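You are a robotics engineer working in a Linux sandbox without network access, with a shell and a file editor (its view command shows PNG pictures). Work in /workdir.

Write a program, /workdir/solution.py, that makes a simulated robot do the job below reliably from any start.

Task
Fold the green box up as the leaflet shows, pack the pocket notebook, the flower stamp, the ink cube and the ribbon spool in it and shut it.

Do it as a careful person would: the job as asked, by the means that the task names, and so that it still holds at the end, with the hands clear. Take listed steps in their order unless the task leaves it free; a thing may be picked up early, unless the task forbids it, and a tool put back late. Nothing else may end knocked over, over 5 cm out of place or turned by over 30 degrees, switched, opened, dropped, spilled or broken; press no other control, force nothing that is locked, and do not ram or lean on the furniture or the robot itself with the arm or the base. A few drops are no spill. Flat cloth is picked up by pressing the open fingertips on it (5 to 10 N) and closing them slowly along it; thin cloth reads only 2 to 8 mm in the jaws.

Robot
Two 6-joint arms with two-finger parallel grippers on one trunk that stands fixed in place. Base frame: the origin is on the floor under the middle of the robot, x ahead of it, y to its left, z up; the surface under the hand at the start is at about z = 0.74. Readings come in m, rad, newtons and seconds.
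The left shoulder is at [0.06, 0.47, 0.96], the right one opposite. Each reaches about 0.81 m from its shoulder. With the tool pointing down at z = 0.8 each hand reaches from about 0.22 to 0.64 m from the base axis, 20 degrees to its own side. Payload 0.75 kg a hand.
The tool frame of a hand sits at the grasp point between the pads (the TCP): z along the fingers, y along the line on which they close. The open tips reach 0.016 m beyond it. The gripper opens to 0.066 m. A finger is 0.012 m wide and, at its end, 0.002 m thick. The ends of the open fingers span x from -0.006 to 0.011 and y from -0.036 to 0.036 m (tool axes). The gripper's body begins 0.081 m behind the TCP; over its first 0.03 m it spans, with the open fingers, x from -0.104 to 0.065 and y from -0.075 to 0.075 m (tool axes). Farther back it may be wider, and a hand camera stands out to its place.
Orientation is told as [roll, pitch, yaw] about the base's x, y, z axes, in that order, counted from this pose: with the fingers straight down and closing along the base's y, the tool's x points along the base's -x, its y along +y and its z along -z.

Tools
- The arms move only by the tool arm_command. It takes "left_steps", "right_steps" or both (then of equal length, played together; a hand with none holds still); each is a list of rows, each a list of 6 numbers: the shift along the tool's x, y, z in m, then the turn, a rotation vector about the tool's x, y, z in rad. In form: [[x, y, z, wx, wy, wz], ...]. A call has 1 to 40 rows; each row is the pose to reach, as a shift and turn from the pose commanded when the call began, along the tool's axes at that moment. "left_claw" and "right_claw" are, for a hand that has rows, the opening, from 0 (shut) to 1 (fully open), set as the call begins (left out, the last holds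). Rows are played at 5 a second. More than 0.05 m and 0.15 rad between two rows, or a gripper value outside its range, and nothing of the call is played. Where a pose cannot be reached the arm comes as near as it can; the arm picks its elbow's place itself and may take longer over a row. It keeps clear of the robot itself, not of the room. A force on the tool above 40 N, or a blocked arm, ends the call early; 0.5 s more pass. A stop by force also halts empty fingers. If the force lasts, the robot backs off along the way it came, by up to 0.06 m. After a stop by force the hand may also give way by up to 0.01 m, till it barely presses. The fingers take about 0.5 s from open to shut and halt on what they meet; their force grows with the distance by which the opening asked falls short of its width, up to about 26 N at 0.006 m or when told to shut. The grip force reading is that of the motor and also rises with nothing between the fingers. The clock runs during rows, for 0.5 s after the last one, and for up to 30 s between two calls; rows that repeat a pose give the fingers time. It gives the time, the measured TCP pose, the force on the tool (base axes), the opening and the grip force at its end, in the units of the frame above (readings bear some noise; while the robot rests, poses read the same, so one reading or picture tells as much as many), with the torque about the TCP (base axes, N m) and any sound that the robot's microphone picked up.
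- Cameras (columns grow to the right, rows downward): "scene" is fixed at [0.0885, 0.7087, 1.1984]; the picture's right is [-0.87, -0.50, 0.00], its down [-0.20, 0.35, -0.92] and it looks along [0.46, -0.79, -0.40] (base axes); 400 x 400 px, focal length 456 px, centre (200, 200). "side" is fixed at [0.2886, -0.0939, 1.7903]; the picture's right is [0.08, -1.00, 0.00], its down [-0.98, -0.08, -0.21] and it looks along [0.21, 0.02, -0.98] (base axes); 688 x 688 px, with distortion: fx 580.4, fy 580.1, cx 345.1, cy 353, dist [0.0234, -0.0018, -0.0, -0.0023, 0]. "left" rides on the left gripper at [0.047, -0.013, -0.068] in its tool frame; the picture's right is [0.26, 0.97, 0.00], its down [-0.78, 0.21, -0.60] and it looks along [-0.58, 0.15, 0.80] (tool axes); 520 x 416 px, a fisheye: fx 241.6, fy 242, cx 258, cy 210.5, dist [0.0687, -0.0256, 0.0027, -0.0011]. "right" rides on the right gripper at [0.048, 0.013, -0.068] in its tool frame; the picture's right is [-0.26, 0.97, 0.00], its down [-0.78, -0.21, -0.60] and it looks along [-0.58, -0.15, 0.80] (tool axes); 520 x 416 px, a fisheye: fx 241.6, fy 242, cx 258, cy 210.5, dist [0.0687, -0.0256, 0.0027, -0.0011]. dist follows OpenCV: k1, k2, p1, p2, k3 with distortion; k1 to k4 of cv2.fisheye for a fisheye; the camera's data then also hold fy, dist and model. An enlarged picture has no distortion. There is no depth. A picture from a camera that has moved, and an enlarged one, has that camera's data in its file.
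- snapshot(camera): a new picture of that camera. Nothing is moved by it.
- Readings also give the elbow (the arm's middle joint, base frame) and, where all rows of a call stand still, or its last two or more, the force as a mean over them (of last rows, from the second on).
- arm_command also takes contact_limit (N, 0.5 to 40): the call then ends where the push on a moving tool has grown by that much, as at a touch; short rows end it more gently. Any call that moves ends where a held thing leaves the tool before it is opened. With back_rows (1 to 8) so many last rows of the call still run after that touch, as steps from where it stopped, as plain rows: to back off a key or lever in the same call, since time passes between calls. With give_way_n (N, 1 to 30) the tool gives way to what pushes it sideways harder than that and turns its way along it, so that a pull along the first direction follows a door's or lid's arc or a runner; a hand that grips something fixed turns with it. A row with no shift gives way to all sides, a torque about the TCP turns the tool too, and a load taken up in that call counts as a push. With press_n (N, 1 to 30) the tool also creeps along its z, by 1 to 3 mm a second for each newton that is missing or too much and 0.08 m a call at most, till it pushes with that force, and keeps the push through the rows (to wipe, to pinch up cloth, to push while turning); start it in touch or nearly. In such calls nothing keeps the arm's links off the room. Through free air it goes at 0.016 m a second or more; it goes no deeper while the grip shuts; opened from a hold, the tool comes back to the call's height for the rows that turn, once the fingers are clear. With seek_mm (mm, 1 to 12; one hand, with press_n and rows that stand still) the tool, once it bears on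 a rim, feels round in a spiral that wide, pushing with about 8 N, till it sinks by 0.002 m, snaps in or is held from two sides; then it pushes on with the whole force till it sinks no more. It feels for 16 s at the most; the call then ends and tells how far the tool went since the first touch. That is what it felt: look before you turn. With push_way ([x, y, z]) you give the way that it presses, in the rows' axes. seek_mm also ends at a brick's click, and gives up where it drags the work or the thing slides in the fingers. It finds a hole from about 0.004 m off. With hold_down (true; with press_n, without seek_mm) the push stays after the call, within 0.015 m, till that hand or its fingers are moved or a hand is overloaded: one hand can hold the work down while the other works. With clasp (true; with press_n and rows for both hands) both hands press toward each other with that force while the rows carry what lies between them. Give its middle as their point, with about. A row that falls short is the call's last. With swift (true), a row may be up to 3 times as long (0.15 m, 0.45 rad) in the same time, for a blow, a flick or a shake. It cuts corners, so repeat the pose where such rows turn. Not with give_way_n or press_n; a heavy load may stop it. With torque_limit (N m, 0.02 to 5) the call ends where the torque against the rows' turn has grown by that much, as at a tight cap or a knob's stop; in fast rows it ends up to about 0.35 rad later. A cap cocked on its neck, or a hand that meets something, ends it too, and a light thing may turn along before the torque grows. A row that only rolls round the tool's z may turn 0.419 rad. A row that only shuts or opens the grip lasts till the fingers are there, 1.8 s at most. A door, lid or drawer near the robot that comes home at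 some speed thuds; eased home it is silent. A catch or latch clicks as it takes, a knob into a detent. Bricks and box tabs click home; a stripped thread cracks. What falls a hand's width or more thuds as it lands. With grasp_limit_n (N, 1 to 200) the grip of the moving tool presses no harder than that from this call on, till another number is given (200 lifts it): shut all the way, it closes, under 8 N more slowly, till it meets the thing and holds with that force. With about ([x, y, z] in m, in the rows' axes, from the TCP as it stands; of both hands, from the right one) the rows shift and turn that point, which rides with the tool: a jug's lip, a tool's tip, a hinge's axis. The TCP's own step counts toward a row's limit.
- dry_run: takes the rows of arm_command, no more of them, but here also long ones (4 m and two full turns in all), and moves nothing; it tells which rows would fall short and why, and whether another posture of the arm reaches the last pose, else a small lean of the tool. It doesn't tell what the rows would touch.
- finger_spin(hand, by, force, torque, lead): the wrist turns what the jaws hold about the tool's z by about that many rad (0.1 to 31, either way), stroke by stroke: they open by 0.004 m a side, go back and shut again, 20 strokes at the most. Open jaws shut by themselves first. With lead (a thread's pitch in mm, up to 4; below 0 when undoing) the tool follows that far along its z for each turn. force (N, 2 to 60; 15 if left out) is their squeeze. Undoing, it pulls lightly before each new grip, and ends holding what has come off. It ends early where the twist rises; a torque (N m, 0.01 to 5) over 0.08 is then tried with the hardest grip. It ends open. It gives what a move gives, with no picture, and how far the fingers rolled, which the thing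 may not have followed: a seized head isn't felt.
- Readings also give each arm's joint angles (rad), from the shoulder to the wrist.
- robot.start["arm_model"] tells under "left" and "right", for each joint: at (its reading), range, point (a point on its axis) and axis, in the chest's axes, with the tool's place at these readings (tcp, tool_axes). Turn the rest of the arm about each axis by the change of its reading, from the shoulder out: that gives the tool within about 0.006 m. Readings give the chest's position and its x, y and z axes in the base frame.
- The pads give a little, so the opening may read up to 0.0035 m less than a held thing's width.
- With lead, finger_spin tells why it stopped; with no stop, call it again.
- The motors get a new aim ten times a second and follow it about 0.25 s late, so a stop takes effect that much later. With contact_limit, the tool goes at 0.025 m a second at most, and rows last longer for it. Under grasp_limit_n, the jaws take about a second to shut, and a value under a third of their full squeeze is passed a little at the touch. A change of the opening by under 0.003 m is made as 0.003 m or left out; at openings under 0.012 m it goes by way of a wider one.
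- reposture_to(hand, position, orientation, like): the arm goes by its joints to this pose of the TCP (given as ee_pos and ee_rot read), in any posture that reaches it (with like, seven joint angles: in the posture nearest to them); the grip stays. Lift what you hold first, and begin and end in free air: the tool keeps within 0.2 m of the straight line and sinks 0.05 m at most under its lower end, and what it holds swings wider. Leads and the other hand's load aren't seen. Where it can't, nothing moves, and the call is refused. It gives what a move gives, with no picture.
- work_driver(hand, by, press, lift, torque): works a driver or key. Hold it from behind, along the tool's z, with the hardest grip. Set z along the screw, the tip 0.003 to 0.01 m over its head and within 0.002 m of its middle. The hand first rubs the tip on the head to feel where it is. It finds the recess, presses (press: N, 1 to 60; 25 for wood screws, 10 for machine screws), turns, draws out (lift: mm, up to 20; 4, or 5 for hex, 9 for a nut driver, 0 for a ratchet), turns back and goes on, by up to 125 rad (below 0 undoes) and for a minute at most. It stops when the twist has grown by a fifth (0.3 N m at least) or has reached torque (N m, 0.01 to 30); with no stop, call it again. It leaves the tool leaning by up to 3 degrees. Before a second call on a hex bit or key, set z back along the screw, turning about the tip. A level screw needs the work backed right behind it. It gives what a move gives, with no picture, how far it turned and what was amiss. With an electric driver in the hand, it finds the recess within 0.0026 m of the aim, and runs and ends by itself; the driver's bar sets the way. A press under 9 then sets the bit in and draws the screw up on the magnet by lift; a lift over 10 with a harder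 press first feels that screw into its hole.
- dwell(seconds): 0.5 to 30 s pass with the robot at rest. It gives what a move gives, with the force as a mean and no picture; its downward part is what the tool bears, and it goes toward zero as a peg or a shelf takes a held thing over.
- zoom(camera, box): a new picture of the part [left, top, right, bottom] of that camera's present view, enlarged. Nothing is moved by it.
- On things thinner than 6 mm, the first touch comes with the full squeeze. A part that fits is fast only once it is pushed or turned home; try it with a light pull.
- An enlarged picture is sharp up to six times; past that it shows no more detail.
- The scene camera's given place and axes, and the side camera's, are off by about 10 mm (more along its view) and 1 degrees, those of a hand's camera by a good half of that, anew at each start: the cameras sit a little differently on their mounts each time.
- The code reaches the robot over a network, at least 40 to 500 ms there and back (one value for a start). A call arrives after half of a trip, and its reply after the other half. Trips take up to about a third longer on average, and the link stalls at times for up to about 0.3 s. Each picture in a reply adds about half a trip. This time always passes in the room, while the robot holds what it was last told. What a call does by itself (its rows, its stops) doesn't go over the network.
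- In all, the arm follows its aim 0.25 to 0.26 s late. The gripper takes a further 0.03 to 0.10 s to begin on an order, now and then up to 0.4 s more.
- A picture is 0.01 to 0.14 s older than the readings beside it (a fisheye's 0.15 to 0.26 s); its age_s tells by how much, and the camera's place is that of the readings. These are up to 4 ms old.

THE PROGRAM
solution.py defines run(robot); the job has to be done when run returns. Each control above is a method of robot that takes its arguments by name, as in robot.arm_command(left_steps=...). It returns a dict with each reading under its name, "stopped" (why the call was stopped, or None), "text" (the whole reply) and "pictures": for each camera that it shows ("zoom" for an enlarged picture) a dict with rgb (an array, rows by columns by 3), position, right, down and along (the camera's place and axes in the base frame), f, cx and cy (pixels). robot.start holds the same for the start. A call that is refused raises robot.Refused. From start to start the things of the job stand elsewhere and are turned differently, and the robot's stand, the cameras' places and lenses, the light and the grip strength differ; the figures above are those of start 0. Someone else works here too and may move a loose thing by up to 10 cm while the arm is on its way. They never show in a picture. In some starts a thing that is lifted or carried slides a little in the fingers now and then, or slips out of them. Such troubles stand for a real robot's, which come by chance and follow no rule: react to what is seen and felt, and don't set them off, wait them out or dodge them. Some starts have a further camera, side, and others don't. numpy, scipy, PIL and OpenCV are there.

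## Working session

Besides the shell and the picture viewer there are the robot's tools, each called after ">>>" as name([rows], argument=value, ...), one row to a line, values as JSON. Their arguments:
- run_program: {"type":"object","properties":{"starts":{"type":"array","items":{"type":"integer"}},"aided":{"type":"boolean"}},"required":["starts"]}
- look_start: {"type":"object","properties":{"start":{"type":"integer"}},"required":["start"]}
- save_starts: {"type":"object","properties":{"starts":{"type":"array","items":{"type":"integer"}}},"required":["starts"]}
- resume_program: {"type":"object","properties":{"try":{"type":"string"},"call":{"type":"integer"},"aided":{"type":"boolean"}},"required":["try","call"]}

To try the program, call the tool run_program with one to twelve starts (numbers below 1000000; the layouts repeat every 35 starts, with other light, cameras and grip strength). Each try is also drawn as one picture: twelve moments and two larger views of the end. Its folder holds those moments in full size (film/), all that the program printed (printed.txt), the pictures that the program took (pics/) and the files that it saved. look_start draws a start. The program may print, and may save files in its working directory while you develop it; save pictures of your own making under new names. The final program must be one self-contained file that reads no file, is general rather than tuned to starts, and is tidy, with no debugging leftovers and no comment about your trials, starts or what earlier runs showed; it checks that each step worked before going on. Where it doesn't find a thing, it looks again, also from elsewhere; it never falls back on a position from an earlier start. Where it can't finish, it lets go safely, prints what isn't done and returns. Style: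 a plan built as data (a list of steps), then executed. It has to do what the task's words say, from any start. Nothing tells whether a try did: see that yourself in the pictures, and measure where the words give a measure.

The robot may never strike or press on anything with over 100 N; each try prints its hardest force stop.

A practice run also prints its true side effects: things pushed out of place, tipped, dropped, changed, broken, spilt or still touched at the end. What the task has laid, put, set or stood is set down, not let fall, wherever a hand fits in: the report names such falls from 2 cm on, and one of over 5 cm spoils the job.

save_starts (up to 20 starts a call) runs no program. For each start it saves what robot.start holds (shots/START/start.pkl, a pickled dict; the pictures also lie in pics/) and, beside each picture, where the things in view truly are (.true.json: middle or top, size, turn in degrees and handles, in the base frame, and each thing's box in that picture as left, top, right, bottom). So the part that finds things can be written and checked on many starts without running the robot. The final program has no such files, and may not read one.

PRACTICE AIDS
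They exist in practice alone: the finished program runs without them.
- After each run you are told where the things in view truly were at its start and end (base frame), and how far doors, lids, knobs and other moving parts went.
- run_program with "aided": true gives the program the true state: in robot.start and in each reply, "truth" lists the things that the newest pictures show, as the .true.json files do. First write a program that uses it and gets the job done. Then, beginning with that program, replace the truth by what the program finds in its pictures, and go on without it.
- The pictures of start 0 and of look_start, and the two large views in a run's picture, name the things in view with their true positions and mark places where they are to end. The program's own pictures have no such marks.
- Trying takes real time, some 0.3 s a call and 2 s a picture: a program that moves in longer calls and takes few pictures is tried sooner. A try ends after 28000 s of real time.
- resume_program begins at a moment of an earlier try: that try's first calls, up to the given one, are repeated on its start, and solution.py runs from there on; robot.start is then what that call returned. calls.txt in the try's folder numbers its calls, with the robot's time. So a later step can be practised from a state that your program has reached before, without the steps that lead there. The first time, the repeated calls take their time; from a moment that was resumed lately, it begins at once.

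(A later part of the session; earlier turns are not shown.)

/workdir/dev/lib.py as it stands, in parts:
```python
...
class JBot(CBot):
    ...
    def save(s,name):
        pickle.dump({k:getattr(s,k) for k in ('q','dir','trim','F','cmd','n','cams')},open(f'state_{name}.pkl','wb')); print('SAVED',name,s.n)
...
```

>>> run_program(starts=[107,109,111,113,115,116,118,122,125,128,132,149])

```text
start 107: the program ran to its end; ended at 2883 s after 1303 calls; force stops 1, the hardest at 40 N; side effects: none; picture: runs/129_start107/film.png
truly, at the start (base frame, m): green box middle [0.414, -0.011, 0.741], turned -153.0 degrees; pocket notebook middle [0.523, 0.348, 0.748], turned -67.0 degrees; green box inside top [0.415, -0.013, 0.743], turned -153.0 degrees; flower stamp middle [0.306, 0.419, 0.75], turned 101.0 degrees; ink cube middle [0.567, -0.36, 0.75], turned -135.0 degrees; ribbon spool middle [0.344, -0.246, 0.749], turned 75.0 degrees; green box right side middle [0.316, -0.061, 0.741], turned to 0.0 degrees (shut 90.0, open 0.0); green box right back ear middle [0.364, -0.155, 0.741], turned to 0.0 degrees (shut 90.0, open 0.0); green box inner wall middle [0.342, 0.13, 0.741], turned to 0.0 degrees (shut 90.0, open 0.0); green box wall top middle [0.354, 0.106, 0.741], turned to -0.0 degrees (shut 90.0, open 0.0); green box front wall middle [0.366, 0.082, 0.741], turned to -0.0 degrees (shut 90.0, open 0.0); green box back wall middle [0.462, -0.105, 0.741], turned to -0.0 degrees (shut 90.0, open 0.0); green box right front ear middle [0.267, 0.034, 0.741], turned to -0.0 degrees (shut 90.0, open 0.0); green box left front ear middle [0.464, 0.134, 0.741], turned to -0.0 degrees (shut 90.0, open 0.0); green box right lid wing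 middle [0.42, -0.243, 0.741], turned to 0.0 degrees (shut 90.0, open 0.0); green box lid middle [0.507, -0.194, 0.741], turned to 0.0 degrees (shut 90.0, open 0.0)
truly, at the end (base frame, m): green box middle [0.413, -0.036, 0.741], turned -179.0 degrees; pocket notebook middle [0.412, -0.072, 0.751], turned -88.0 degrees; green box inside top [0.413, -0.038, 0.743], turned -179.0 degrees; ink cube middle [0.463, -0.009, 0.753], turned -180.0 degrees; ribbon spool middle [0.413, -0.008, 0.752], turned 33.0 degrees
truly, parts that move: green box right side turns from 90 (shut) to 0 (open) degrees: 0 at the start, 0 to 158.4 on the way, 89.7 at the end; green box right back ear turns from 90 (shut) to 0 (open) degrees: 0 at the start, -70.8 to 156 on the way, 89.4 at the end; green box inner wall turns from 90 (shut) to 0 (open) degrees: 0 at the start, 0 to 134.8 on the way, 86.3 at the end; green box wall top turns from 90 (shut) to 0 (open) degrees: -0 at the start, -0.1 to 94.5 on the way, 92.8 at the end; green box front wall turns from 90 (shut) to 0 (open) degrees: -0 at the start, -0.2 to 90.7 on the way, 89.4 at the end; green box back wall turns from 90 (shut) to 0 (open) degrees: -0 at the start, -1.3 to 90.5 on the way, 87.4 at the end; green box right front ear turns from 90 (shut) to 0 (open) degrees: -0 at the start, -70.9 to 148.2 on the way, 89.6 at the end; green box left front ear turns from 90 (shut) to 0 (open) degrees: -0 at the start, -76.3 to 147.6 on the way, 89.6 at the end
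While trying to lock the inner wall: the arm stopped in row 4 (right hand): the force on the tool passed its limit at 40 N.
While trying to pack the pocket notebook: a finger came down on the pocket notebook.
The box is folded, packed and shut.

start 109: the program ran to its end; ended at 2529 s after 1254 calls; force stops 0; side effects: none; picture: runs/129_start109/film.png
truly, at the start (base frame, m): green box middle [0.376, 0.078, 0.741], turned -25.0 degrees; pocket notebook middle [0.374, 0.525, 0.748], turned -80.0 degrees; green box inside top [0.377, 0.08, 0.743], turned -25.0 degrees; flower stamp middle [0.266, 0.381, 0.75], turned -55.0 degrees; ink cube middle [0.441, -0.264, 0.75], turned -150.0 degrees; ribbon spool middle [0.516, -0.4, 0.749], turned 168.0 degrees; green box back wall middle [0.42, 0.174, 0.741], turned to -0.0 degrees (shut 90.0, open 0.0); green box lid middle [0.462, 0.265, 0.741], turned to 0.0 degrees (shut 90.0, open 0.0); green box inner wall middle [0.31, -0.066, 0.741], turned to 0.0 degrees (shut 90.0, open 0.0); green box left lid wing middle [0.373, 0.309, 0.741], turned to 0.0 degrees (shut 90.0, open 0.0); green box wall top middle [0.321, -0.042, 0.741], turned to -0.0 degrees (shut 90.0, open 0.0); green box left back ear middle [0.32, 0.219, 0.741], turned to 0.0 degrees (shut 90.0, open 0.0); green box front wall middle [0.332, -0.017, 0.741], turned to -0.0 degrees (shut 90.0, open 0.0); green box right front ear middle [0.431, -0.065, 0.741], turned to -0.0 degrees (shut 90.0, open 0.0); green box right lid wing middle [0.554, 0.226, 0.741], turned to 0.0 degrees (shut 90.0, open 0.0); green box right back ear middle [0.52, 0.127, 0.741], turned to 0.0 degrees (shut 90.0, open 0.0)
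truly, at the end (base frame, m): green box middle [0.408, -0.013, 0.741], turned 0.0 degrees; pocket notebook middle [0.408, 0.026, 0.751], turned 89.0 degrees; green box inside top [0.408, -0.011, 0.743], turned 0.0 degrees; flower stamp middle [0.356, -0.04, 0.753], turned 180.0 degrees; ink cube middle [0.458, -0.039, 0.753], turned -90.0 degrees; ribbon spool middle [0.408, -0.042, 0.752], turned -134.0 degrees
truly, parts that move: green box back wall turns from 90 (shut) to 0 (open) degrees: -0 at the start, -1.3 to 90.5 on the way, 87.4 at the end; green box lid turns from 90 (shut) to 0 (open) degrees: 0 at the start, -0.4 to 94.5 on the way, 94 at the end; green box inner wall turns from 90 (shut) to 0 (open) degrees: 0 at the start, 0 to 134.9 on the way, 86 at the end; green box left lid wing turns from 90 (shut) to 0 (open) degrees: 0 at the start, 0 to 157.7 on the way, 93.6 at the end; green box wall top turns from 90 (shut) to 0 (open) degrees: -0 at the start, -0.2 to 94.8 on the way, 93.1 at the end; green box left back ear turns from 90 (shut) to 0 (open) degrees: 0 at the start, -72.3 to 156.3 on the way, 89.5 at the end; green box front wall turns from 90 (shut) to 0 (open) degrees: -0 at the start, -0.2 to 90.7 on the way, 89.4 at the end; green box right front ear turns from 90 (shut) to 0 (open) degrees: -0 at the start, -76.3 to 143.2 on the way, 89.6 at the end
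While trying to pack the ribbon spool: the jaws missed the ribbon spool.
The box is folded, packed and shut.

start 111: the program ran to its end; ended at 2473 s after 1165 calls; force stops 0; side effects: none; picture: runs/129_start111/film.png
truly, at the start (base frame, m): green box middle [0.373, 0.016, 0.741], turned 7.0 degrees; pocket notebook middle [0.544, 0.439, 0.748], turned -158.0 degrees; green box inside top [0.373, 0.018, 0.743], turned 7.0 degrees; flower stamp middle [0.572, 0.281, 0.75], turned 141.0 degrees; ink cube middle [0.414, -0.248, 0.75], turned 19.0 degrees; ribbon spool middle [0.275, -0.329, 0.749], turned -33.0 degrees; green box front wall middle [0.386, -0.088, 0.741], turned to -0.0 degrees (shut 90.0, open 0.0); green box wall top middle [0.39, -0.115, 0.741], turned to -0.0 degrees (shut 90.0, open 0.0); green box left front ear middle [0.277, -0.104, 0.741], turned to -0.0 degrees (shut 90.0, open 0.0); green box inner wall middle [0.393, -0.141, 0.741], turned to 0.0 degrees (shut 90.0, open 0.0); green box left side middle [0.264, 0.003, 0.741], turned to 0.0 degrees (shut 90.0, open 0.0); green box lid middle [0.348, 0.22, 0.741], turned to 0.0 degrees (shut 90.0, open 0.0); green box back wall middle [0.36, 0.121, 0.741], turned to -0.0 degrees (shut 90.0, open 0.0); green box right lid wing middle [0.447, 0.236, 0.741], turned to 0.0 degrees (shut 90.0, open 0.0); green box right front ear middle [0.496, -0.077, 0.741], turned to -0.0 degrees (shut 90.0, open 0.0); green box right back ear middle [0.47, 0.134, 0.741], turned to 0.0 degrees (shut 90.0, open 0.0)
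truly, at the end (base frame, m): green box middle [0.411, -0.016, 0.741], turned -1.0 degrees; pocket notebook middle [0.41, 0.021, 0.751], turned 89.0 degrees; green box inside top [0.411, -0.015, 0.743], turned -1.0 degrees; flower stamp middle [0.358, -0.042, 0.753], turned 89.0 degrees; ink cube middle [0.463, -0.043, 0.753], turned 89.0 degrees; ribbon spool middle [0.409, -0.045, 0.752], turned -70.0 degrees
truly, parts that move: green box front wall turns from 90 (shut) to 0 (open) degrees: -0 at the start, -0.2 to 90.6 on the way, 89.4 at the end; green box wall top turns from 90 (shut) to 0 (open) degrees: -0 at the start, -0.2 to 94.4 on the way, 92.2 at the end; green box left front ear turns from 90 (shut) to 0 (open) degrees: -0 at the start, -73.5 to 143.1 on the way, 89.6 at the end; green box inner wall turns from 90 (shut) to 0 (open) degrees: 0 at the start, 0 to 129.2 on the way, 86.9 at the end; green box left side turns from 90 (shut) to 0 (open) degrees: 0 at the start, 0 to 159.2 on the way, 89.7 at the end; green box lid turns from 90 (shut) to 0 (open) degrees: 0 at the start, -0.6 to 94.9 on the way, 94.2 at the end; green box back wall turns from 90 (shut) to 0 (open) degrees: -0 at the start, -1.4 to 90.6 on the way, 87.4 at the end; green box right lid wing turns from 90 (shut) to 0 (open) degrees: 0 at the start, 0 to 162 on the way, 92.8 at the end
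The box is folded, packed and shut.

start 113: the program ran to its end; ended at 2981 s after 1255 calls; force stops 0; side effects: none; picture: runs/129_start113/film.png
truly, at the start (base frame, m): green box middle [0.386, -0.045, 0.741], turned 20.0 degrees; pocket notebook middle [0.438, 0.3, 0.748], turned -119.0 degrees; green box inside top [0.386, -0.043, 0.743], turned 20.0 degrees; flower stamp middle [0.521, 0.425, 0.75], turned -165.0 degrees; ink cube middle [0.503, -0.246, 0.75], turned 58.0 degrees; ribbon spool middle [0.41, -0.453, 0.749], turned 160.0 degrees; green box left front ear middle [0.321, -0.184, 0.741], turned to -0.0 degrees (shut 90.0, open 0.0); green box wall top middle [0.433, -0.169, 0.741], turned to -0.0 degrees (shut 90.0, open 0.0); green box inner wall middle [0.442, -0.193, 0.741], turned to 0.0 degrees (shut 90.0, open 0.0); green box front wall middle [0.423, -0.143, 0.741], turned to -0.0 degrees (shut 90.0, open 0.0); green box left side middle [0.283, -0.083, 0.741], turned to 0.0 degrees (shut 90.0, open 0.0); green box left lid wing middle [0.22, 0.116, 0.741], turned to 0.0 degrees (shut 90.0, open 0.0); green box lid middle [0.315, 0.148, 0.741], turned to 0.0 degrees (shut 90.0, open 0.0); green box right front ear middle [0.527, -0.107, 0.741], turned to -0.0 degrees (shut 90.0, open 0.0); green box left back ear middle [0.247, 0.015, 0.741], turned to 0.0 degrees (shut 90.0, open 0.0); green box back wall middle [0.35, 0.054, 0.741], turned to -0.0 degrees (shut 90.0, open 0.0)
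truly, at the end (base frame, m): green box middle [0.414, -0.011, 0.741], turned 0.0 degrees; pocket notebook middle [0.415, 0.025, 0.751], turned 90.0 degrees; green box inside top [0.414, -0.009, 0.743], turned 0.0 degrees; flower stamp middle [0.364, -0.038, 0.753], turned 90.0 degrees; ribbon spool middle [0.416, -0.041, 0.752], turned 170.0 degrees
truly, parts that move: green box left front ear turns from 90 (shut) to 0 (open) degrees: -0 at the start, -72.8 to 142.5 on the way, 89.6 at the end; green box wall top turns from 90 (shut) to 0 (open) degrees: -0 at the start, -0.2 to 94.8 on the way, 93 at the end; green box inner wall turns from 90 (shut) to 0 (open) degrees: 0 at the start, 0 to 134.6 on the way, 86.2 at the end; green box front wall turns from 90 (shut) to 0 (open) degrees: -0 at the start, -0.3 to 90.7 on the way, 89.4 at the end; green box left side turns from 90 (shut) to 0 (open) degrees: 0 at the start, 0 to 159 on the way, 90.3 at the end; green box left lid wing turns from 90 (shut) to 0 (open) degrees: 0 at the start, 0 to 156.7 on the way, 93.2 at the end; green box lid turns from 90 (shut) to 0 (open) degrees: 0 at the start, -2.9 to 94.9 on the way, 94.6 at the end; green box right front ear turns from 90 (shut) to 0 (open) degrees: -0 at the start, -76.7 to 144.8 on the way, 89.6 at the end
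While trying to pack the pocket notebook: a finger came down on the pocket notebook.
The box is folded, packed and shut.

start 115: the program ran to its end; ended at 2625 s after 1162 calls; force stops 0; side effects: none; picture: runs/129_start115/film.png
truly, at the start (base frame, m): green box middle [0.456, 0.056, 0.741], turned 170.0 degrees; pocket notebook middle [0.279, 0.148, 0.748], turned -95.0 degrees; green box inside top [0.456, 0.054, 0.743], turned 170.0 degrees; flower stamp middle [0.452, 0.357, 0.75], turned -49.0 degrees; ink cube middle [0.598, -0.301, 0.75], turned 87.0 degrees; ribbon spool middle [0.29, -0.305, 0.749], turned 136.0 degrees; green box right lid wing middle [0.32, -0.131, 0.741], turned to 0.0 degrees (shut 90.0, open 0.0); green box right front ear middle [0.367, 0.182, 0.741], turned to -0.0 degrees (shut 90.0, open 0.0); green box right back ear middle [0.329, -0.027, 0.741], turned to 0.0 degrees (shut 90.0, open 0.0); green box lid middle [0.419, -0.146, 0.741], turned to 0.0 degrees (shut 90.0, open 0.0); green box back wall middle [0.437, -0.047, 0.741], turned to -0.0 degrees (shut 90.0, open 0.0); green box front wall middle [0.475, 0.16, 0.741], turned to -0.0 degrees (shut 90.0, open 0.0); green box right side middle [0.348, 0.076, 0.741], turned to 0.0 degrees (shut 90.0, open 0.0); green box wall top middle [0.48, 0.186, 0.741], turned to -0.0 degrees (shut 90.0, open 0.0); green box inner wall middle [0.485, 0.212, 0.741], turned to 0.0 degrees (shut 90.0, open 0.0); green box lid flap middle [0.402, -0.24, 0.741], turned to 0.0 degrees (shut 90.0, open 0.0)
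truly, at the end (base frame, m): green box middle [0.41, -0.035, 0.741], turned -178.0 degrees; pocket notebook middle [0.41, -0.074, 0.751], turned -88.0 degrees; green box inside top [0.41, -0.036, 0.743], turned -178.0 degrees; flower stamp middle [0.358, -0.011, 0.753], turned -89.0 degrees; ink cube middle [0.462, -0.007, 0.753], turned 3.0 degrees; ribbon spool middle [0.408, -0.005, 0.752], turned 134.0 degrees
truly, parts that move: green box right lid wing turns from 90 (shut) to 0 (open) degrees: 0 at the start, 0 to 157.2 on the way, 93.4 at the end; green box right front ear turns from 90 (shut) to 0 (open) degrees: -0 at the start, -72.5 to 142.1 on the way, 89.6 at the end; green box right back ear turns from 90 (shut) to 0 (open) degrees: 0 at the start, -72.4 to 155.9 on the way, 89.4 at the end; green box lid turns from 90 (shut) to 0 (open) degrees: 0 at the start, -1.3 to 95 on the way, 94.8 at the end; green box back wall turns from 90 (shut) to 0 (open) degrees: -0 at the start, -1.3 to 90.5 on the way, 87.5 at the end; green box front wall turns from 90 (shut) to 0 (open) degrees: -0 at the start, -0.8 to 90.6 on the way, 89.4 at the end; green box right side turns from 90 (shut) to 0 (open) degrees: 0 at the start, 0 to 158.9 on the way, 89.8 at the end; green box wall top turns from 90 (shut) to 0 (open) degrees: -0 at the start, -0.2 to 94.7 on the way, 92.8 at the end
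The box is folded, packed and shut.

start 116: the program ran to its end; ended at 2596 s after 1272 calls; force stops 0; side effects: none; picture: runs/129_start116/film.png
truly, at the start (base frame, m): green box middle [0.361, -0.136, 0.741], turned 2.0 degrees; pocket notebook middle [0.471, 0.218, 0.748], turned 30.0 degrees; green box inside top [0.361, -0.135, 0.743], turned 2.0 degrees; flower stamp middle [0.387, 0.245, 0.75], turned -81.0 degrees; ink cube middle [0.453, -0.46, 0.75], turned 59.0 degrees; ribbon spool middle [0.544, -0.391, 0.749], turned 82.0 degrees; green box wall top middle [0.367, -0.268, 0.741], turned to -0.0 degrees (shut 90.0, open 0.0); green box inner wall middle [0.368, -0.295, 0.741], turned to 0.0 degrees (shut 90.0, open 0.0); green box front wall middle [0.366, -0.241, 0.741], turned to -0.0 degrees (shut 90.0, open 0.0); green box right front ear middle [0.476, -0.239, 0.741], turned to -0.0 degrees (shut 90.0, open 0.0); green box left lid wing middle [0.253, 0.068, 0.741], turned to 0.0 degrees (shut 90.0, open 0.0); green box lid middle [0.353, 0.069, 0.741], turned to 0.0 degrees (shut 90.0, open 0.0); green box left back ear middle [0.247, -0.036, 0.741], turned to 0.0 degrees (shut 90.0, open 0.0); green box back wall middle [0.357, -0.031, 0.741], turned to -0.0 degrees (shut 90.0, open 0.0); green box left front ear middle [0.256, -0.248, 0.741], turned to -0.0 degrees (shut 90.0, open 0.0); green box right side middle [0.471, -0.132, 0.741], turned to 0.0 degrees (shut 90.0, open 0.0)
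truly, at the end (base frame, m): green box middle [0.402, -0.016, 0.741], turned -1.0 degrees; pocket notebook middle [0.402, 0.024, 0.751], turned 89.0 degrees; green box inside top [0.402, -0.014, 0.743], turned -1.0 degrees; flower stamp middle [0.35, -0.038, 0.753], turned -91.0 degrees; ink cube middle [0.452, -0.045, 0.753], turned 91.0 degrees; ribbon spool middle [0.404, -0.044, 0.752], turned 99.0 degrees
truly, parts that move: green box wall top turns from 90 (shut) to 0 (open) degrees: -0 at the start, -0 to 95 on the way, 92.9 at the end; green box inner wall turns from 90 (shut) to 0 (open) degrees: 0 at the start, 0 to 137.3 on the way, 86.2 at the end; green box front wall turns from 90 (shut) to 0 (open) degrees: -0 at the start, -0.5 to 90.7 on the way, 89.4 at the end; green box right front ear turns from 90 (shut) to 0 (open) degrees: -0 at the start, -77.3 to 145.4 on the way, 89.6 at the end; green box left lid wing turns from 90 (shut) to 0 (open) degrees: 0 at the start, 0 to 158.7 on the way, 94.2 at the end; green box lid turns from 90 (shut) to 0 (open) degrees: 0 at the start, -0.5 to 93.7 on the way, 91.6 at the end; green box left back ear turns from 90 (shut) to 0 (open) degrees: 0 at the start, -74.6 to 156.8 on the way, 89.7 at the end; green box back wall turns from 90 (shut) to 0 (open) degrees: -0 at the start, -1.3 to 90.5 on the way, 87.3 at the end
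While trying to pack the ribbon spool: the jaws missed the ribbon spool.
The box is folded, packed and shut.

start 118: the program ran to its end; ended at 2614 s after 1145 calls; force stops 0; side effects: none; picture: runs/129_start118/film.png
truly, at the start (base frame, m): green box middle [0.363, 0.111, 0.741], turned 22.0 degrees; pocket notebook middle [0.607, 0.393, 0.748], turned -58.0 degrees; green box inside top [0.363, 0.113, 0.743], turned 22.0 degrees; flower stamp middle [0.456, 0.327, 0.75], turned -171.0 degrees; ink cube middle [0.473, -0.201, 0.75], turned -179.0 degrees; ribbon spool middle [0.458, -0.364, 0.749], turned -149.0 degrees; green box back wall middle [0.324, 0.209, 0.741], turned to -0.0 degrees (shut 90.0, open 0.0); green box left front ear middle [0.301, -0.03, 0.741], turned to -0.0 degrees (shut 90.0, open 0.0); green box lid middle [0.287, 0.302, 0.741], turned to -0.0 degrees (shut 90.0, open 0.0); green box right back ear middle [0.427, 0.249, 0.741], turned to 0.0 degrees (shut 90.0, open 0.0); green box inner wall middle [0.422, -0.036, 0.741], turned to 0.0 degrees (shut 90.0, open 0.0); green box wall top middle [0.412, -0.012, 0.741], turned to -0.0 degrees (shut 90.0, open 0.0); green box right lid wing middle [0.379, 0.342, 0.741], turned to 0.0 degrees (shut 90.0, open 0.0); green box front wall middle [0.402, 0.013, 0.741], turned to -0.0 degrees (shut 90.0, open 0.0); green box left back ear middle [0.222, 0.168, 0.741], turned to 0.0 degrees (shut 90.0, open 0.0); green box left lid wing middle [0.193, 0.268, 0.741], turned to 0.0 degrees (shut 90.0, open 0.0)
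truly, at the end (base frame, m): green box middle [0.404, -0.024, 0.741], turned -2.0 degrees; pocket notebook middle [0.403, 0.014, 0.751], turned -92.0 degrees; green box inside top [0.404, -0.022, 0.743], turned -2.0 degrees; flower stamp middle [0.352, -0.046, 0.753], turned 88.0 degrees; ink cube middle [0.453, -0.053, 0.753], turned -91.0 degrees; ribbon spool middle [0.402, -0.052, 0.752], turned -142.0 degrees
truly, parts that move: green box back wall turns from 90 (shut) to 0 (open) degrees: -0 at the start, -1.4 to 90.5 on the way, 87.5 at the end; green box left front ear turns from 90 (shut) to 0 (open) degrees: -0 at the start, -73.4 to 142.6 on the way, 89.6 at the end; green box lid turns from 90 (shut) to 0 (open) degrees: -0 at the start, -0.5 to 95 on the way, 94.5 at the end; green box right back ear turns from 90 (shut) to 0 (open) degrees: 0 at the start, -76.7 to 149.8 on the way, 89.4 at the end; green box inner wall turns from 90 (shut) to 0 (open) degrees: 0 at the start, 0 to 134.4 on the way, 86.6 at the end; green box wall top turns from 90 (shut) to 0 (open) degrees: -0 at the start, -0.1 to 94 on the way, 92.6 at the end; green box right lid wing turns from 90 (shut) to 0 (open) degrees: 0 at the start, 0 to 157.8 on the way, 93.8 at the end; green box front wall turns from 90 (shut) to 0 (open) degrees: -0 at the start, -0.2 to 90.6 on the way, 89.4 at the end
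The box is folded, packed and shut.

start 122: the program ran to its end; ended at 2634 s after 1201 calls; force stops 0; side effects: none; picture: runs/129_start122/film.png
truly, at the start (base frame, m): green box middle [0.366, 0.009, 0.741], turned -156.0 degrees; pocket notebook middle [0.381, 0.294, 0.748], turned 117.0 degrees; green box inside top [0.367, 0.007, 0.743], turned -156.0 degrees; flower stamp middle [0.279, 0.305, 0.75], turned 172.0 degrees; ink cube middle [0.563, -0.361, 0.75], turned -69.0 degrees; ribbon spool middle [0.325, -0.445, 0.749], turned 32.0 degrees; green box right back ear middle [0.308, -0.132, 0.741], turned to 0.0 degrees (shut 90.0, open 0.0); green box wall top middle [0.313, 0.13, 0.741], turned to -0.0 degrees (shut 90.0, open 0.0); green box inner wall middle [0.302, 0.154, 0.741], turned to 0.0 degrees (shut 90.0, open 0.0); green box front wall middle [0.324, 0.105, 0.741], turned to -0.0 degrees (shut 90.0, open 0.0); green box right lid wing middle [0.359, -0.222, 0.741], turned to 0.0 degrees (shut 90.0, open 0.0); green box back wall middle [0.409, -0.087, 0.741], turned to -0.0 degrees (shut 90.0, open 0.0); green box left front ear middle [0.423, 0.152, 0.741], turned to -0.0 degrees (shut 90.0, open 0.0); green box right side middle [0.266, -0.036, 0.741], turned to 0.0 degrees (shut 90.0, open 0.0); green box lid middle [0.45, -0.179, 0.741], turned to 0.0 degrees (shut 90.0, open 0.0); green box right front ear middle [0.222, 0.062, 0.741], turned to -0.0 degrees (shut 90.0, open 0.0)
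truly, at the end (base frame, m): green box middle [0.413, -0.042, 0.741], turned -180.0 degrees; pocket notebook middle [0.411, -0.079, 0.751], turned 90.0 degrees; green box inside top [0.413, -0.043, 0.743], turned -180.0 degrees; flower stamp middle [0.364, -0.014, 0.753], turned -180.0 degrees; ink cube middle [0.465, -0.016, 0.753], turned 0.0 degrees; ribbon spool middle [0.414, -0.014, 0.752], turned 54.0 degrees
truly, parts that move: green box right back ear turns from 90 (shut) to 0 (open) degrees: 0 at the start, -69.8 to 153.3 on the way, 89.4 at the end; green box wall top turns from 90 (shut) to 0 (open) degrees: -0 at the start, -0.1 to 93.9 on the way, 92.1 at the end; green box inner wall turns from 90 (shut) to 0 (open) degrees: 0 at the start, 0 to 134.2 on the way, 87 at the end; green box front wall turns from 90 (shut) to 0 (open) degrees: -0 at the start, -0.2 to 90.7 on the way, 89.4 at the end; green box right lid wing turns from 90 (shut) to 0 (open) degrees: 0 at the start, 0 to 159.4 on the way, 94.7 at the end; green box back wall turns from 90 (shut) to 0 (open) degrees: -0 at the start, -1.3 to 90.5 on the way, 87.4 at the end; green box left front ear turns from 90 (shut) to 0 (open) degrees: -0 at the start, -76.6 to 144.2 on the way, 89.6 at the end; green box right side turns from 90 (shut) to 0 (open) degrees: 0 at the start, 0 to 158.1 on the way, 89.7 at the end
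The box is folded, packed and shut.

start 125: the program ran to its end; ended at 2563 s after 1219 calls; force stops 0; side effects: none; picture: runs/129_start125/film.png
truly, at the start (base frame, m): green box middle [0.462, -0.135, 0.741], turned 9.0 degrees; pocket notebook middle [0.451, 0.277, 0.748], turned 62.0 degrees; green box inside top [0.462, -0.133, 0.743], turned 9.0 degrees; flower stamp middle [0.534, 0.379, 0.75], turned 16.0 degrees; ink cube middle [0.514, -0.417, 0.75], turned -77.0 degrees; ribbon spool middle [0.686, -0.487, 0.749], turned 166.0 degrees; green box front wall middle [0.478, -0.239, 0.741], turned to -0.0 degrees (shut 90.0, open 0.0); green box wall top middle [0.482, -0.266, 0.741], turned to -0.0 degrees (shut 90.0, open 0.0); green box inner wall middle [0.486, -0.292, 0.741], turned to 0.0 degrees (shut 90.0, open 0.0); green box left front ear middle [0.37, -0.258, 0.741], turned to -0.0 degrees (shut 90.0, open 0.0); green box left side middle [0.353, -0.152, 0.741], turned to 0.0 degrees (shut 90.0, open 0.0); green box left lid wing middle [0.332, 0.056, 0.741], turned to 0.0 degrees (shut 90.0, open 0.0); green box right front ear middle [0.587, -0.225, 0.741], turned to -0.0 degrees (shut 90.0, open 0.0); green box lid flap middle [0.417, 0.162, 0.741], turned to 0.0 degrees (shut 90.0, open 0.0); green box lid middle [0.432, 0.068, 0.741], turned to 0.0 degrees (shut 90.0, open 0.0); green box right side middle [0.571, -0.119, 0.741], turned to 0.0 degrees (shut 90.0, open 0.0)
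truly, at the end (base frame, m): green box middle [0.406, -0.015, 0.741], turned -1.0 degrees; pocket notebook middle [0.405, 0.023, 0.751], turned -91.0 degrees; green box inside top [0.406, -0.013, 0.743], turned -1.0 degrees; flower stamp middle [0.353, -0.038, 0.753], turned -1.0 degrees; ink cube middle [0.455, -0.042, 0.753], turned -1.0 degrees; ribbon spool middle [0.405, -0.04, 0.752], turned -129.0 degrees
truly, parts that move: green box front wall turns from 90 (shut) to 0 (open) degrees: -0 at the start, -0.2 to 90.7 on the way, 89.4 at the end; green box wall top turns from 90 (shut) to 0 (open) degrees: -0 at the start, -0.2 to 95 on the way, 93.2 at the end; green box inner wall turns from 90 (shut) to 0 (open) degrees: 0 at the start, 0 to 136.6 on the way, 85.9 at the end; green box left front ear turns from 90 (shut) to 0 (open) degrees: -0 at the start, -73.6 to 146.6 on the way, 89.6 at the end; green box left side turns from 90 (shut) to 0 (open) degrees: 0 at the start, 0 to 159.2 on the way, 89.9 at the end; green box left lid wing turns from 90 (shut) to 0 (open) degrees: 0 at the start, 0 to 157.9 on the way, 93.7 at the end; green box right front ear turns from 90 (shut) to 0 (open) degrees: -0 at the start, -76.6 to 145.5 on the way, 89.6 at the end; green box lid flap turns from 90 (shut) to 0 (open) degrees: 0 at the start, 0 to 141.8 on the way, 86.2 at the end
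The box is folded, packed and shut.

start 128: the program ran to its end; ended at 2617 s after 1220 calls; force stops 0; side effects: none; picture: runs/129_start128/film.png
truly, at the start (base frame, m): green box middle [0.46, 0.203, 0.741], turned 166.0 degrees; pocket notebook middle [0.336, 0.552, 0.748], turned -100.0 degrees; green box inside top [0.46, 0.201, 0.743], turned 166.0 degrees; flower stamp middle [0.264, 0.331, 0.75], turned 171.0 degrees; ink cube middle [0.341, -0.353, 0.75], turned 53.0 degrees; ribbon spool middle [0.343, -0.23, 0.749], turned 57.0 degrees; green box right front ear middle [0.379, 0.333, 0.741], turned to -0.0 degrees (shut 90.0, open 0.0); green box wall top middle [0.492, 0.331, 0.741], turned to -0.0 degrees (shut 90.0, open 0.0); green box inner wall middle [0.498, 0.357, 0.741], turned to 0.0 degrees (shut 90.0, open 0.0); green box front wall middle [0.485, 0.305, 0.741], turned to -0.0 degrees (shut 90.0, open 0.0); green box right lid wing middle [0.313, 0.024, 0.741], turned to 0.0 degrees (shut 90.0, open 0.0); green box right side middle [0.353, 0.229, 0.741], turned to 0.0 degrees (shut 90.0, open 0.0); green box lid flap middle [0.388, -0.09, 0.741], turned to 0.0 degrees (shut 90.0, open 0.0); green box lid middle [0.411, 0.003, 0.741], turned to 0.0 degrees (shut 90.0, open 0.0); green box right back ear middle [0.328, 0.127, 0.741], turned to 0.0 degrees (shut 90.0, open 0.0); green box left front ear middle [0.593, 0.281, 0.741], turned to -0.0 degrees (shut 90.0, open 0.0)
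truly, at the end (base frame, m): green box middle [0.414, -0.042, 0.741], turned -179.0 degrees; pocket notebook middle [0.416, -0.079, 0.751], turned -89.0 degrees; green box inside top [0.414, -0.043, 0.743], turned -179.0 degrees; flower stamp middle [0.364, -0.016, 0.753], turned -179.0 degrees; ink cube middle [0.467, -0.014, 0.753], turned 91.0 degrees; ribbon spool middle [0.413, -0.012, 0.752], turned 87.0 degrees
truly, parts that move: green box right front ear turns from 90 (shut) to 0 (open) degrees: -0 at the start, -68.3 to 145.6 on the way, 89.6 at the end; green box wall top turns from 90 (shut) to 0 (open) degrees: -0 at the start, -0.1 to 95 on the way, 92.8 at the end; green box inner wall turns from 90 (shut) to 0 (open) degrees: 0 at the start, 0 to 134.6 on the way, 86.3 at the end; green box front wall turns from 90 (shut) to 0 (open) degrees: -0 at the start, -0.4 to 90.7 on the way, 89.4 at the end; green box right lid wing turns from 90 (shut) to 0 (open) degrees: 0 at the start, 0 to 156.9 on the way, 93.2 at the end; green box right side turns from 90 (shut) to 0 (open) degrees: 0 at the start, 0 to 157.5 on the way, 90.3 at the end; green box lid flap turns from 90 (shut) to 0 (open) degrees: 0 at the start, 0 to 140.4 on the way, 85.9 at the end; green box lid turns from 90 (shut) to 0 (open) degrees: 0 at the start, -0.4 to 93.8 on the way, 93.7 at the end
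The box is folded, packed and shut.

start 132: the program ran to its end; ended at 2369 s after 1199 calls; force stops 0; side effects: none; picture: runs/129_start132/film.png
truly, at the start (base frame, m): green box middle [0.402, -0.125, 0.741], turned -19.0 degrees; pocket notebook middle [0.302, 0.14, 0.748], turned -24.0 degrees; green box inside top [0.403, -0.124, 0.743], turned -19.0 degrees; flower stamp middle [0.36, 0.322, 0.75], turned -30.0 degrees; ink cube middle [0.399, -0.39, 0.75], turned 145.0 degrees; ribbon spool middle [0.478, -0.398, 0.749], turned -11.0 degrees; green box left back ear middle [0.332, 0.009, 0.741], turned to 0.0 degrees (shut 90.0, open 0.0); green box left lid wing middle [0.375, 0.104, 0.741], turned to 0.0 degrees (shut 90.0, open 0.0); green box back wall middle [0.436, -0.026, 0.741], turned to -0.0 degrees (shut 90.0, open 0.0); green box lid middle [0.468, 0.069, 0.741], turned to 0.0 degrees (shut 90.0, open 0.0); green box left side middle [0.298, -0.09, 0.741], turned to 0.0 degrees (shut 90.0, open 0.0); green box front wall middle [0.368, -0.225, 0.741], turned to -0.0 degrees (shut 90.0, open 0.0); green box wall top middle [0.359, -0.25, 0.741], turned to -0.0 degrees (shut 90.0, open 0.0); green box inner wall middle [0.351, -0.275, 0.741], turned to 0.0 degrees (shut 90.0, open 0.0); green box left front ear middle [0.263, -0.191, 0.741], turned to -0.0 degrees (shut 90.0, open 0.0); green box right front ear middle [0.471, -0.262, 0.741], turned to -0.0 degrees (shut 90.0, open 0.0)
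truly, at the end (base frame, m): green box middle [0.408, -0.013, 0.741], turned -2.0 degrees; pocket notebook middle [0.41, 0.025, 0.751], turned -92.0 degrees; green box inside top [0.408, -0.011, 0.743], turned -2.0 degrees; flower stamp middle [0.355, -0.037, 0.753], turned -90.0 degrees; ink cube middle [0.457, -0.04, 0.753], turned 179.0 degrees; ribbon spool middle [0.405, -0.044, 0.752], turned -9.0 degrees
truly, parts that move: green box left back ear turns from 90 (shut) to 0 (open) degrees: 0 at the start, -72.2 to 157.1 on the way, 89.5 at the end; green box left lid wing turns from 90 (shut) to 0 (open) degrees: 0 at the start, 0 to 154.3 on the way, 91.7 at the end; green box back wall turns from 90 (shut) to 0 (open) degrees: -0 at the start, -1.3 to 90.5 on the way, 87.5 at the end; green box lid turns from 90 (shut) to 0 (open) degrees: 0 at the start, -0.4 to 94.9 on the way, 94.5 at the end; green box left side turns from 90 (shut) to 0 (open) degrees: 0 at the start, 0 to 158.8 on the way, 89.7 at the end; green box front wall turns from 90 (shut) to 0 (open) degrees: -0 at the start, -0.3 to 90.7 on the way, 89.4 at the end; green box wall top turns from 90 (shut) to 0 (open) degrees: -0 at the start, -0.1 to 94.9 on the way, 92.4 at the end; green box inner wall turns from 90 (shut) to 0 (open) degrees: 0 at the start, 0 to 135.2 on the way, 86.7 at the end
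While trying to pack the pocket notebook: the jaws missed the pocket notebook.
The box is folded, packed and shut.

start 149: the program ran to its end; ended at 2708 s after 1204 calls; force stops 0; side effects: none; picture: runs/129_start149/film.png
truly, at the start (base frame, m): green box middle [0.423, -0.082, 0.741], turned 28.0 degrees; pocket notebook middle [0.442, 0.391, 0.748], turned 133.0 degrees; green box inside top [0.423, -0.08, 0.743], turned 28.0 degrees; flower stamp middle [0.479, 0.257, 0.75], turned 83.0 degrees; ink cube middle [0.405, -0.335, 0.75], turned 59.0 degrees; ribbon spool middle [0.318, -0.37, 0.749], turned 48.0 degrees; green box left front ear middle [0.378, -0.229, 0.741], turned to -0.0 degrees (shut 90.0, open 0.0); green box left lid wing middle [0.236, 0.054, 0.741], turned to 0.0 degrees (shut 90.0, open 0.0); green box left side middle [0.326, -0.134, 0.741], turned to 0.0 degrees (shut 90.0, open 0.0); green box lid middle [0.325, 0.099, 0.741], turned to -0.0 degrees (shut 90.0, open 0.0); green box lid flap middle [0.28, 0.183, 0.741], turned to 0.0 degrees (shut 90.0, open 0.0); green box front wall middle [0.474, -0.174, 0.741], turned to -0.0 degrees (shut 90.0, open 0.0); green box wall top middle [0.486, -0.198, 0.741], turned to -0.0 degrees (shut 90.0, open 0.0); green box inner wall middle [0.499, -0.221, 0.741], turned to 0.0 degrees (shut 90.0, open 0.0); green box back wall middle [0.373, 0.011, 0.741], turned to -0.0 degrees (shut 90.0, open 0.0); green box left back ear middle [0.277, -0.042, 0.741], turned to 0.0 degrees (shut 90.0, open 0.0)
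truly, at the end (base frame, m): green box middle [0.406, -0.014, 0.741], turned -1.0 degrees; pocket notebook middle [0.406, 0.023, 0.751], turned 88.0 degrees; green box inside top [0.406, -0.012, 0.743], turned -1.0 degrees; flower stamp middle [0.354, -0.038, 0.753], turned -1.0 degrees; ribbon spool middle [0.404, -0.046, 0.752], turned 19.0 degrees
truly, parts that move: green box left front ear turns from 90 (shut) to 0 (open) degrees: -0 at the start, -69.8 to 143.5 on the way, 89.6 at the end; green box left lid wing turns from 90 (shut) to 0 (open) degrees: 0 at the start, 0 to 156.9 on the way, 93 at the end; green box left side turns from 90 (shut) to 0 (open) degrees: 0 at the start, 0 to 158 on the way, 89.8 at the end; green box lid turns from 90 (shut) to 0 (open) degrees: -0 at the start, -2.5 to 94.5 on the way, 93.7 at the end; green box lid flap turns from 90 (shut) to 0 (open) degrees: 0 at the start, -0.1 to 142 on the way, 85.9 at the end; green box front wall turns from 90 (shut) to 0 (open) degrees: -0 at the start, -0.2 to 90.6 on the way, 89.4 at the end; green box wall top turns from 90 (shut) to 0 (open) degrees: -0 at the start, -0.2 to 94.9 on the way, 93.3 at the end; green box inner wall turns from 90 (shut) to 0 (open) degrees: 0 at the start, 0 to 132.4 on the way, 85.8 at the end
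The box is folded, packed and shut.
```

```bash
cd /workdir && cmp solution.py old/built13.py && echo same && cat dev/last.py && python dev/last.py 129 107 113 149 122 125; ls runs/129_start107 runs/129_start107/film
```

```text
same
"""contact sheet: the last look into the open box and the last look at the shut one, per start of a run"""
import sys,glob,os
from PIL import Image, ImageDraw
run=sys.argv[1]; dirs=sorted(glob.glob(f'/workdir/runs/{run}_start*'),key=lambda d:int(d.split('start')[-1]))
if len(sys.argv)>2: dirs=[d for d in dirs if d.split('start')[-1] in sys.argv[2:]]
W=420
sheet=Image.new('RGB',(W*3,340*len(dirs)))
for r,d in enumerate(dirs):
    P=sorted(glob.glob(d+'/pics/*.png'),key=lambda p:int(os.path.basename(p).split('_')[0]))
    hands=[p for p in P if p.endswith(('left.png','right.png'))]
    pick=[hands[-9],hands[-6],P[-1]]
    for c,p in enumerate(pick):
        im=Image.open(p).convert('RGB'); im.thumbnail((W,340)); ImageDraw.Draw(im).text((4,4),d.split('_')[-1]+' '+os.path.basename(p),fill=(255,255,0)); sheet.paste(im,(c*W,r*340))
sheet.save('/tmp/last.png')
runs/129_start107:
calls.txt
film
film.png
pics
printed.txt
solution.py

runs/129_start107/film:
00_0s.png
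01_58s.png
02_155s.png
03_260s.png
04_409s.png
05_630s.png
06_980s.png
07_1209s.png
08_1489s.png
09_1850s.png
10_2495s.png
11_2883s.png
```

View /workdir/runs/129_start107/film.png

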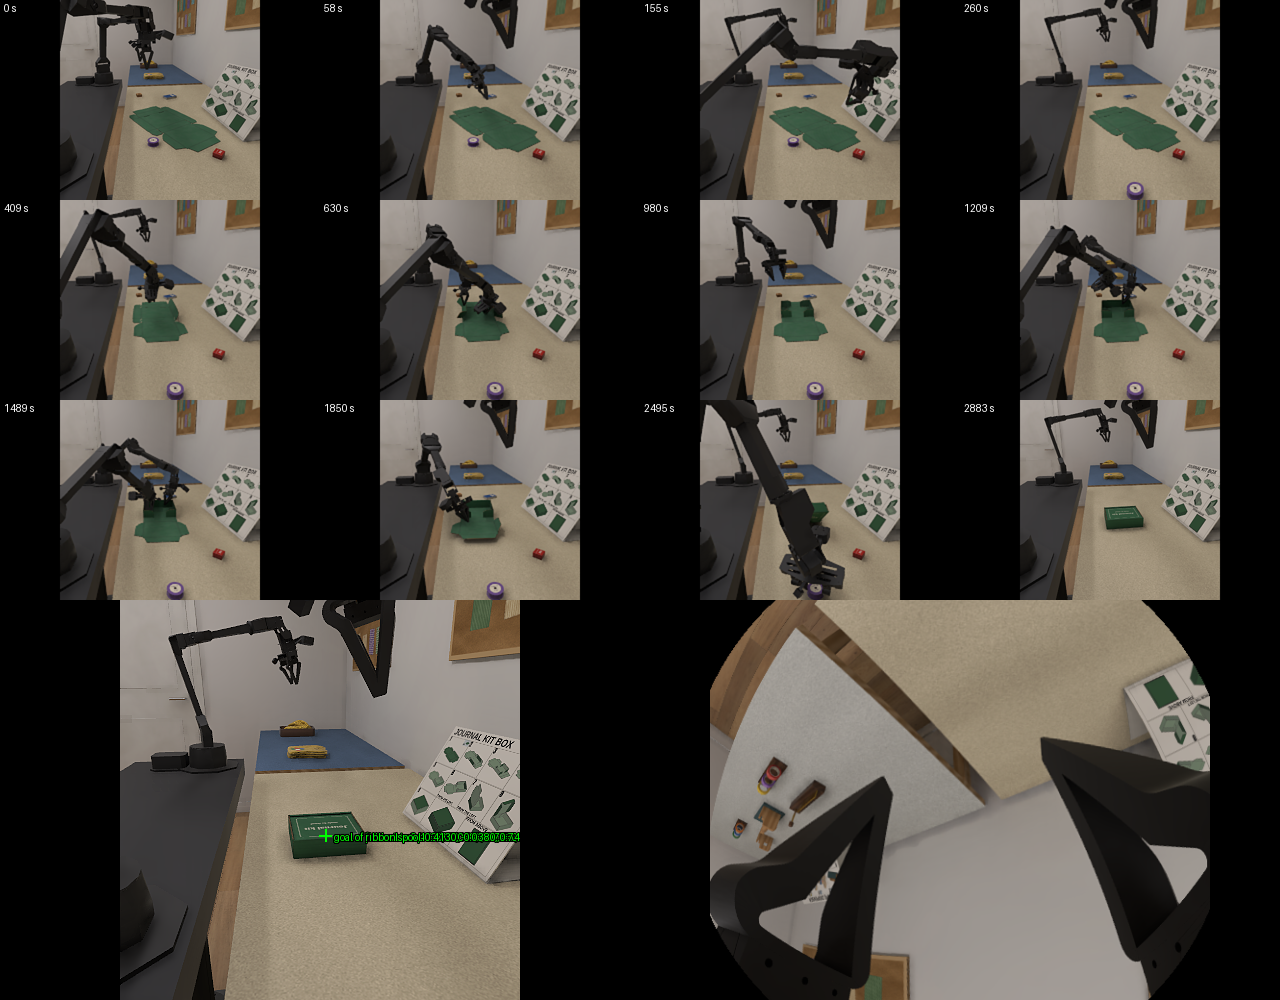

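View /tmp/last.png

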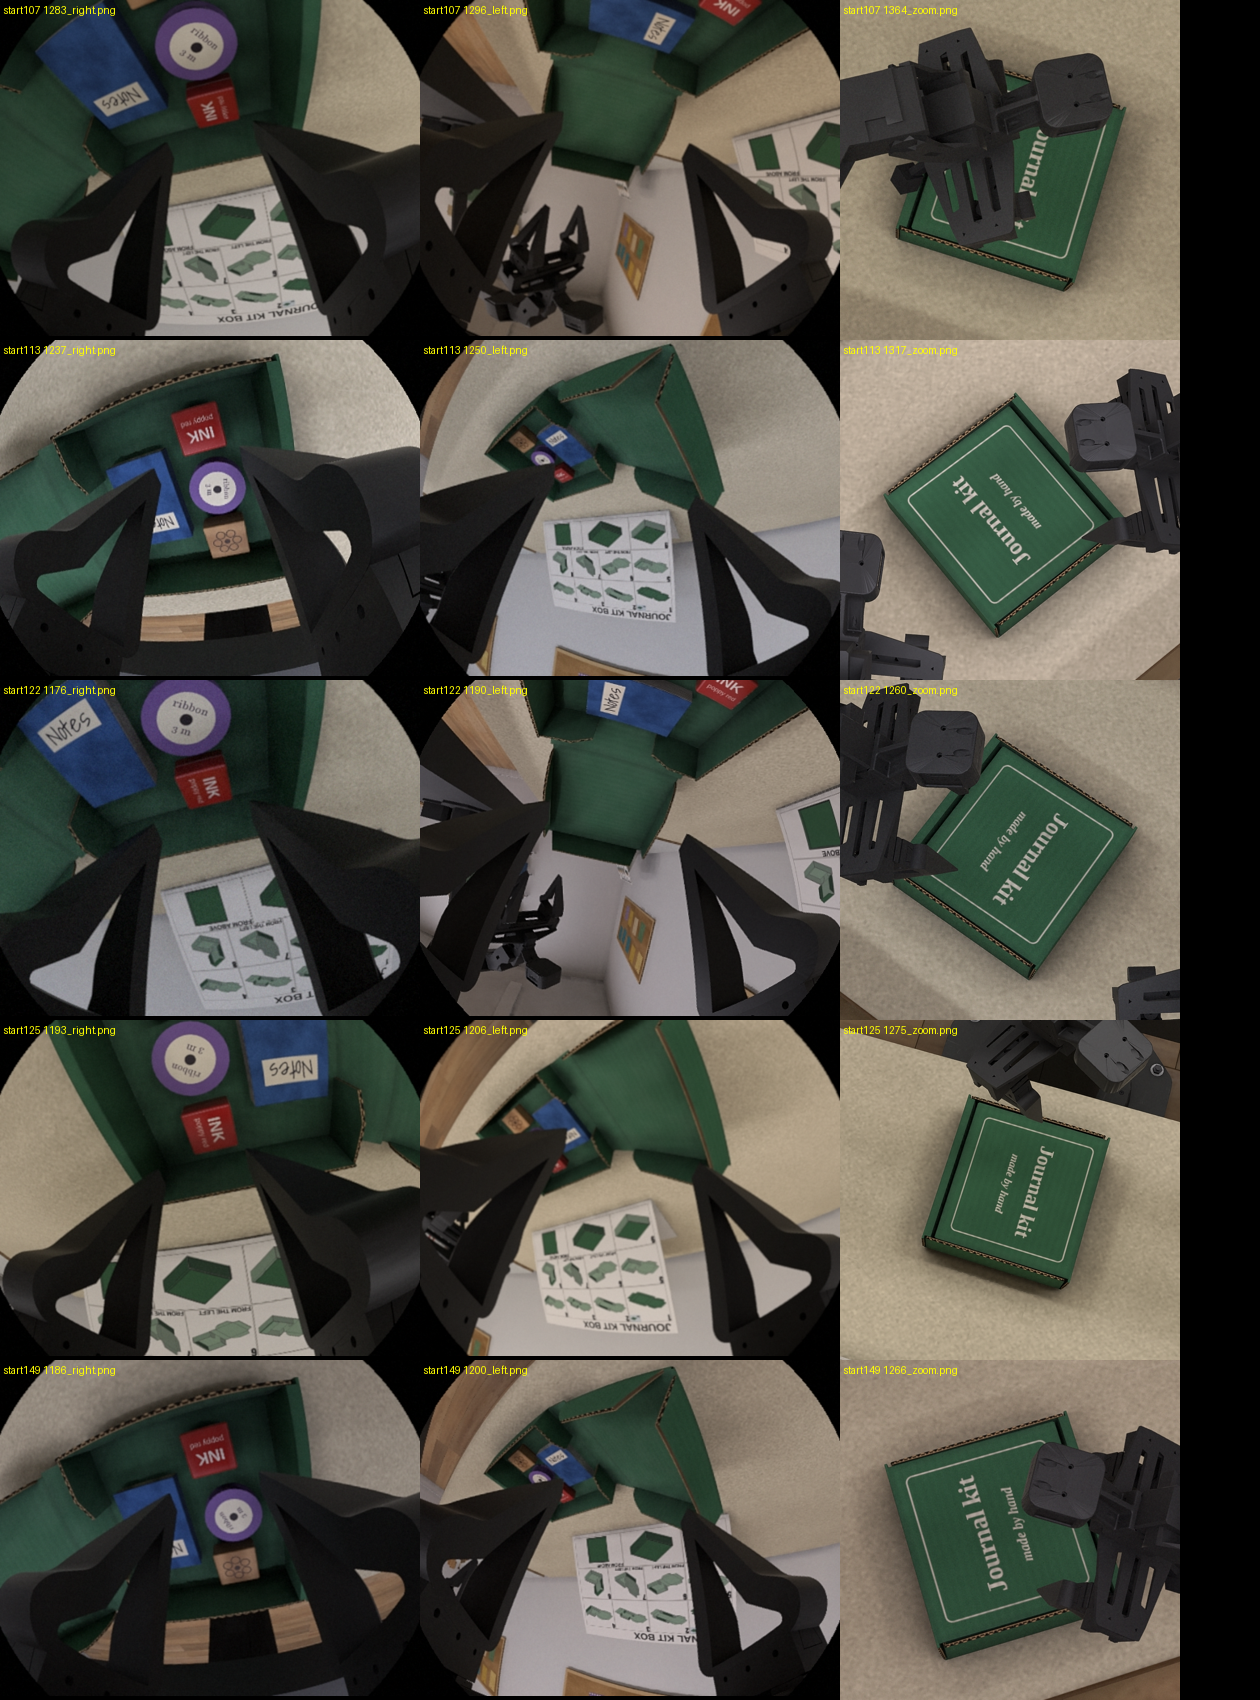

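```bash
cd /workdir && python - <<'E'
import glob
from PIL import Image, ImageDraw
dirs=sorted(glob.glob('runs/129_start*'),key=lambda d:int(d.split('start')[-1]))
sheet=Image.new('RGB',(4*400,3*400))
for i,d in enumerate(dirs):
    im=Image.open(d+'/film.png').convert('RGB').crop((120,600,520,1000))
    ImageDraw.Draw(im).text((4,4),d.split('_')[-1],fill=(255,255,0))
    sheet.paste(im,(i%4*400,i//4*400))
sheet.save('/tmp/ends.png')
E
grep -h "While\|sprung\|Not done" runs/129_start*/printed.txt | sort | uniq -c
```

```text
      1 While trying to lock the inner wall: the arm stopped in row 4 (right hand): the force on the tool passed its limit at 40 N.
      2 While trying to pack the pocket notebook: a finger came down on the pocket notebook.
      1 While trying to pack the pocket notebook: the jaws missed the pocket notebook.
      2 While trying to pack the ribbon spool: the jaws missed the ribbon spool.
```

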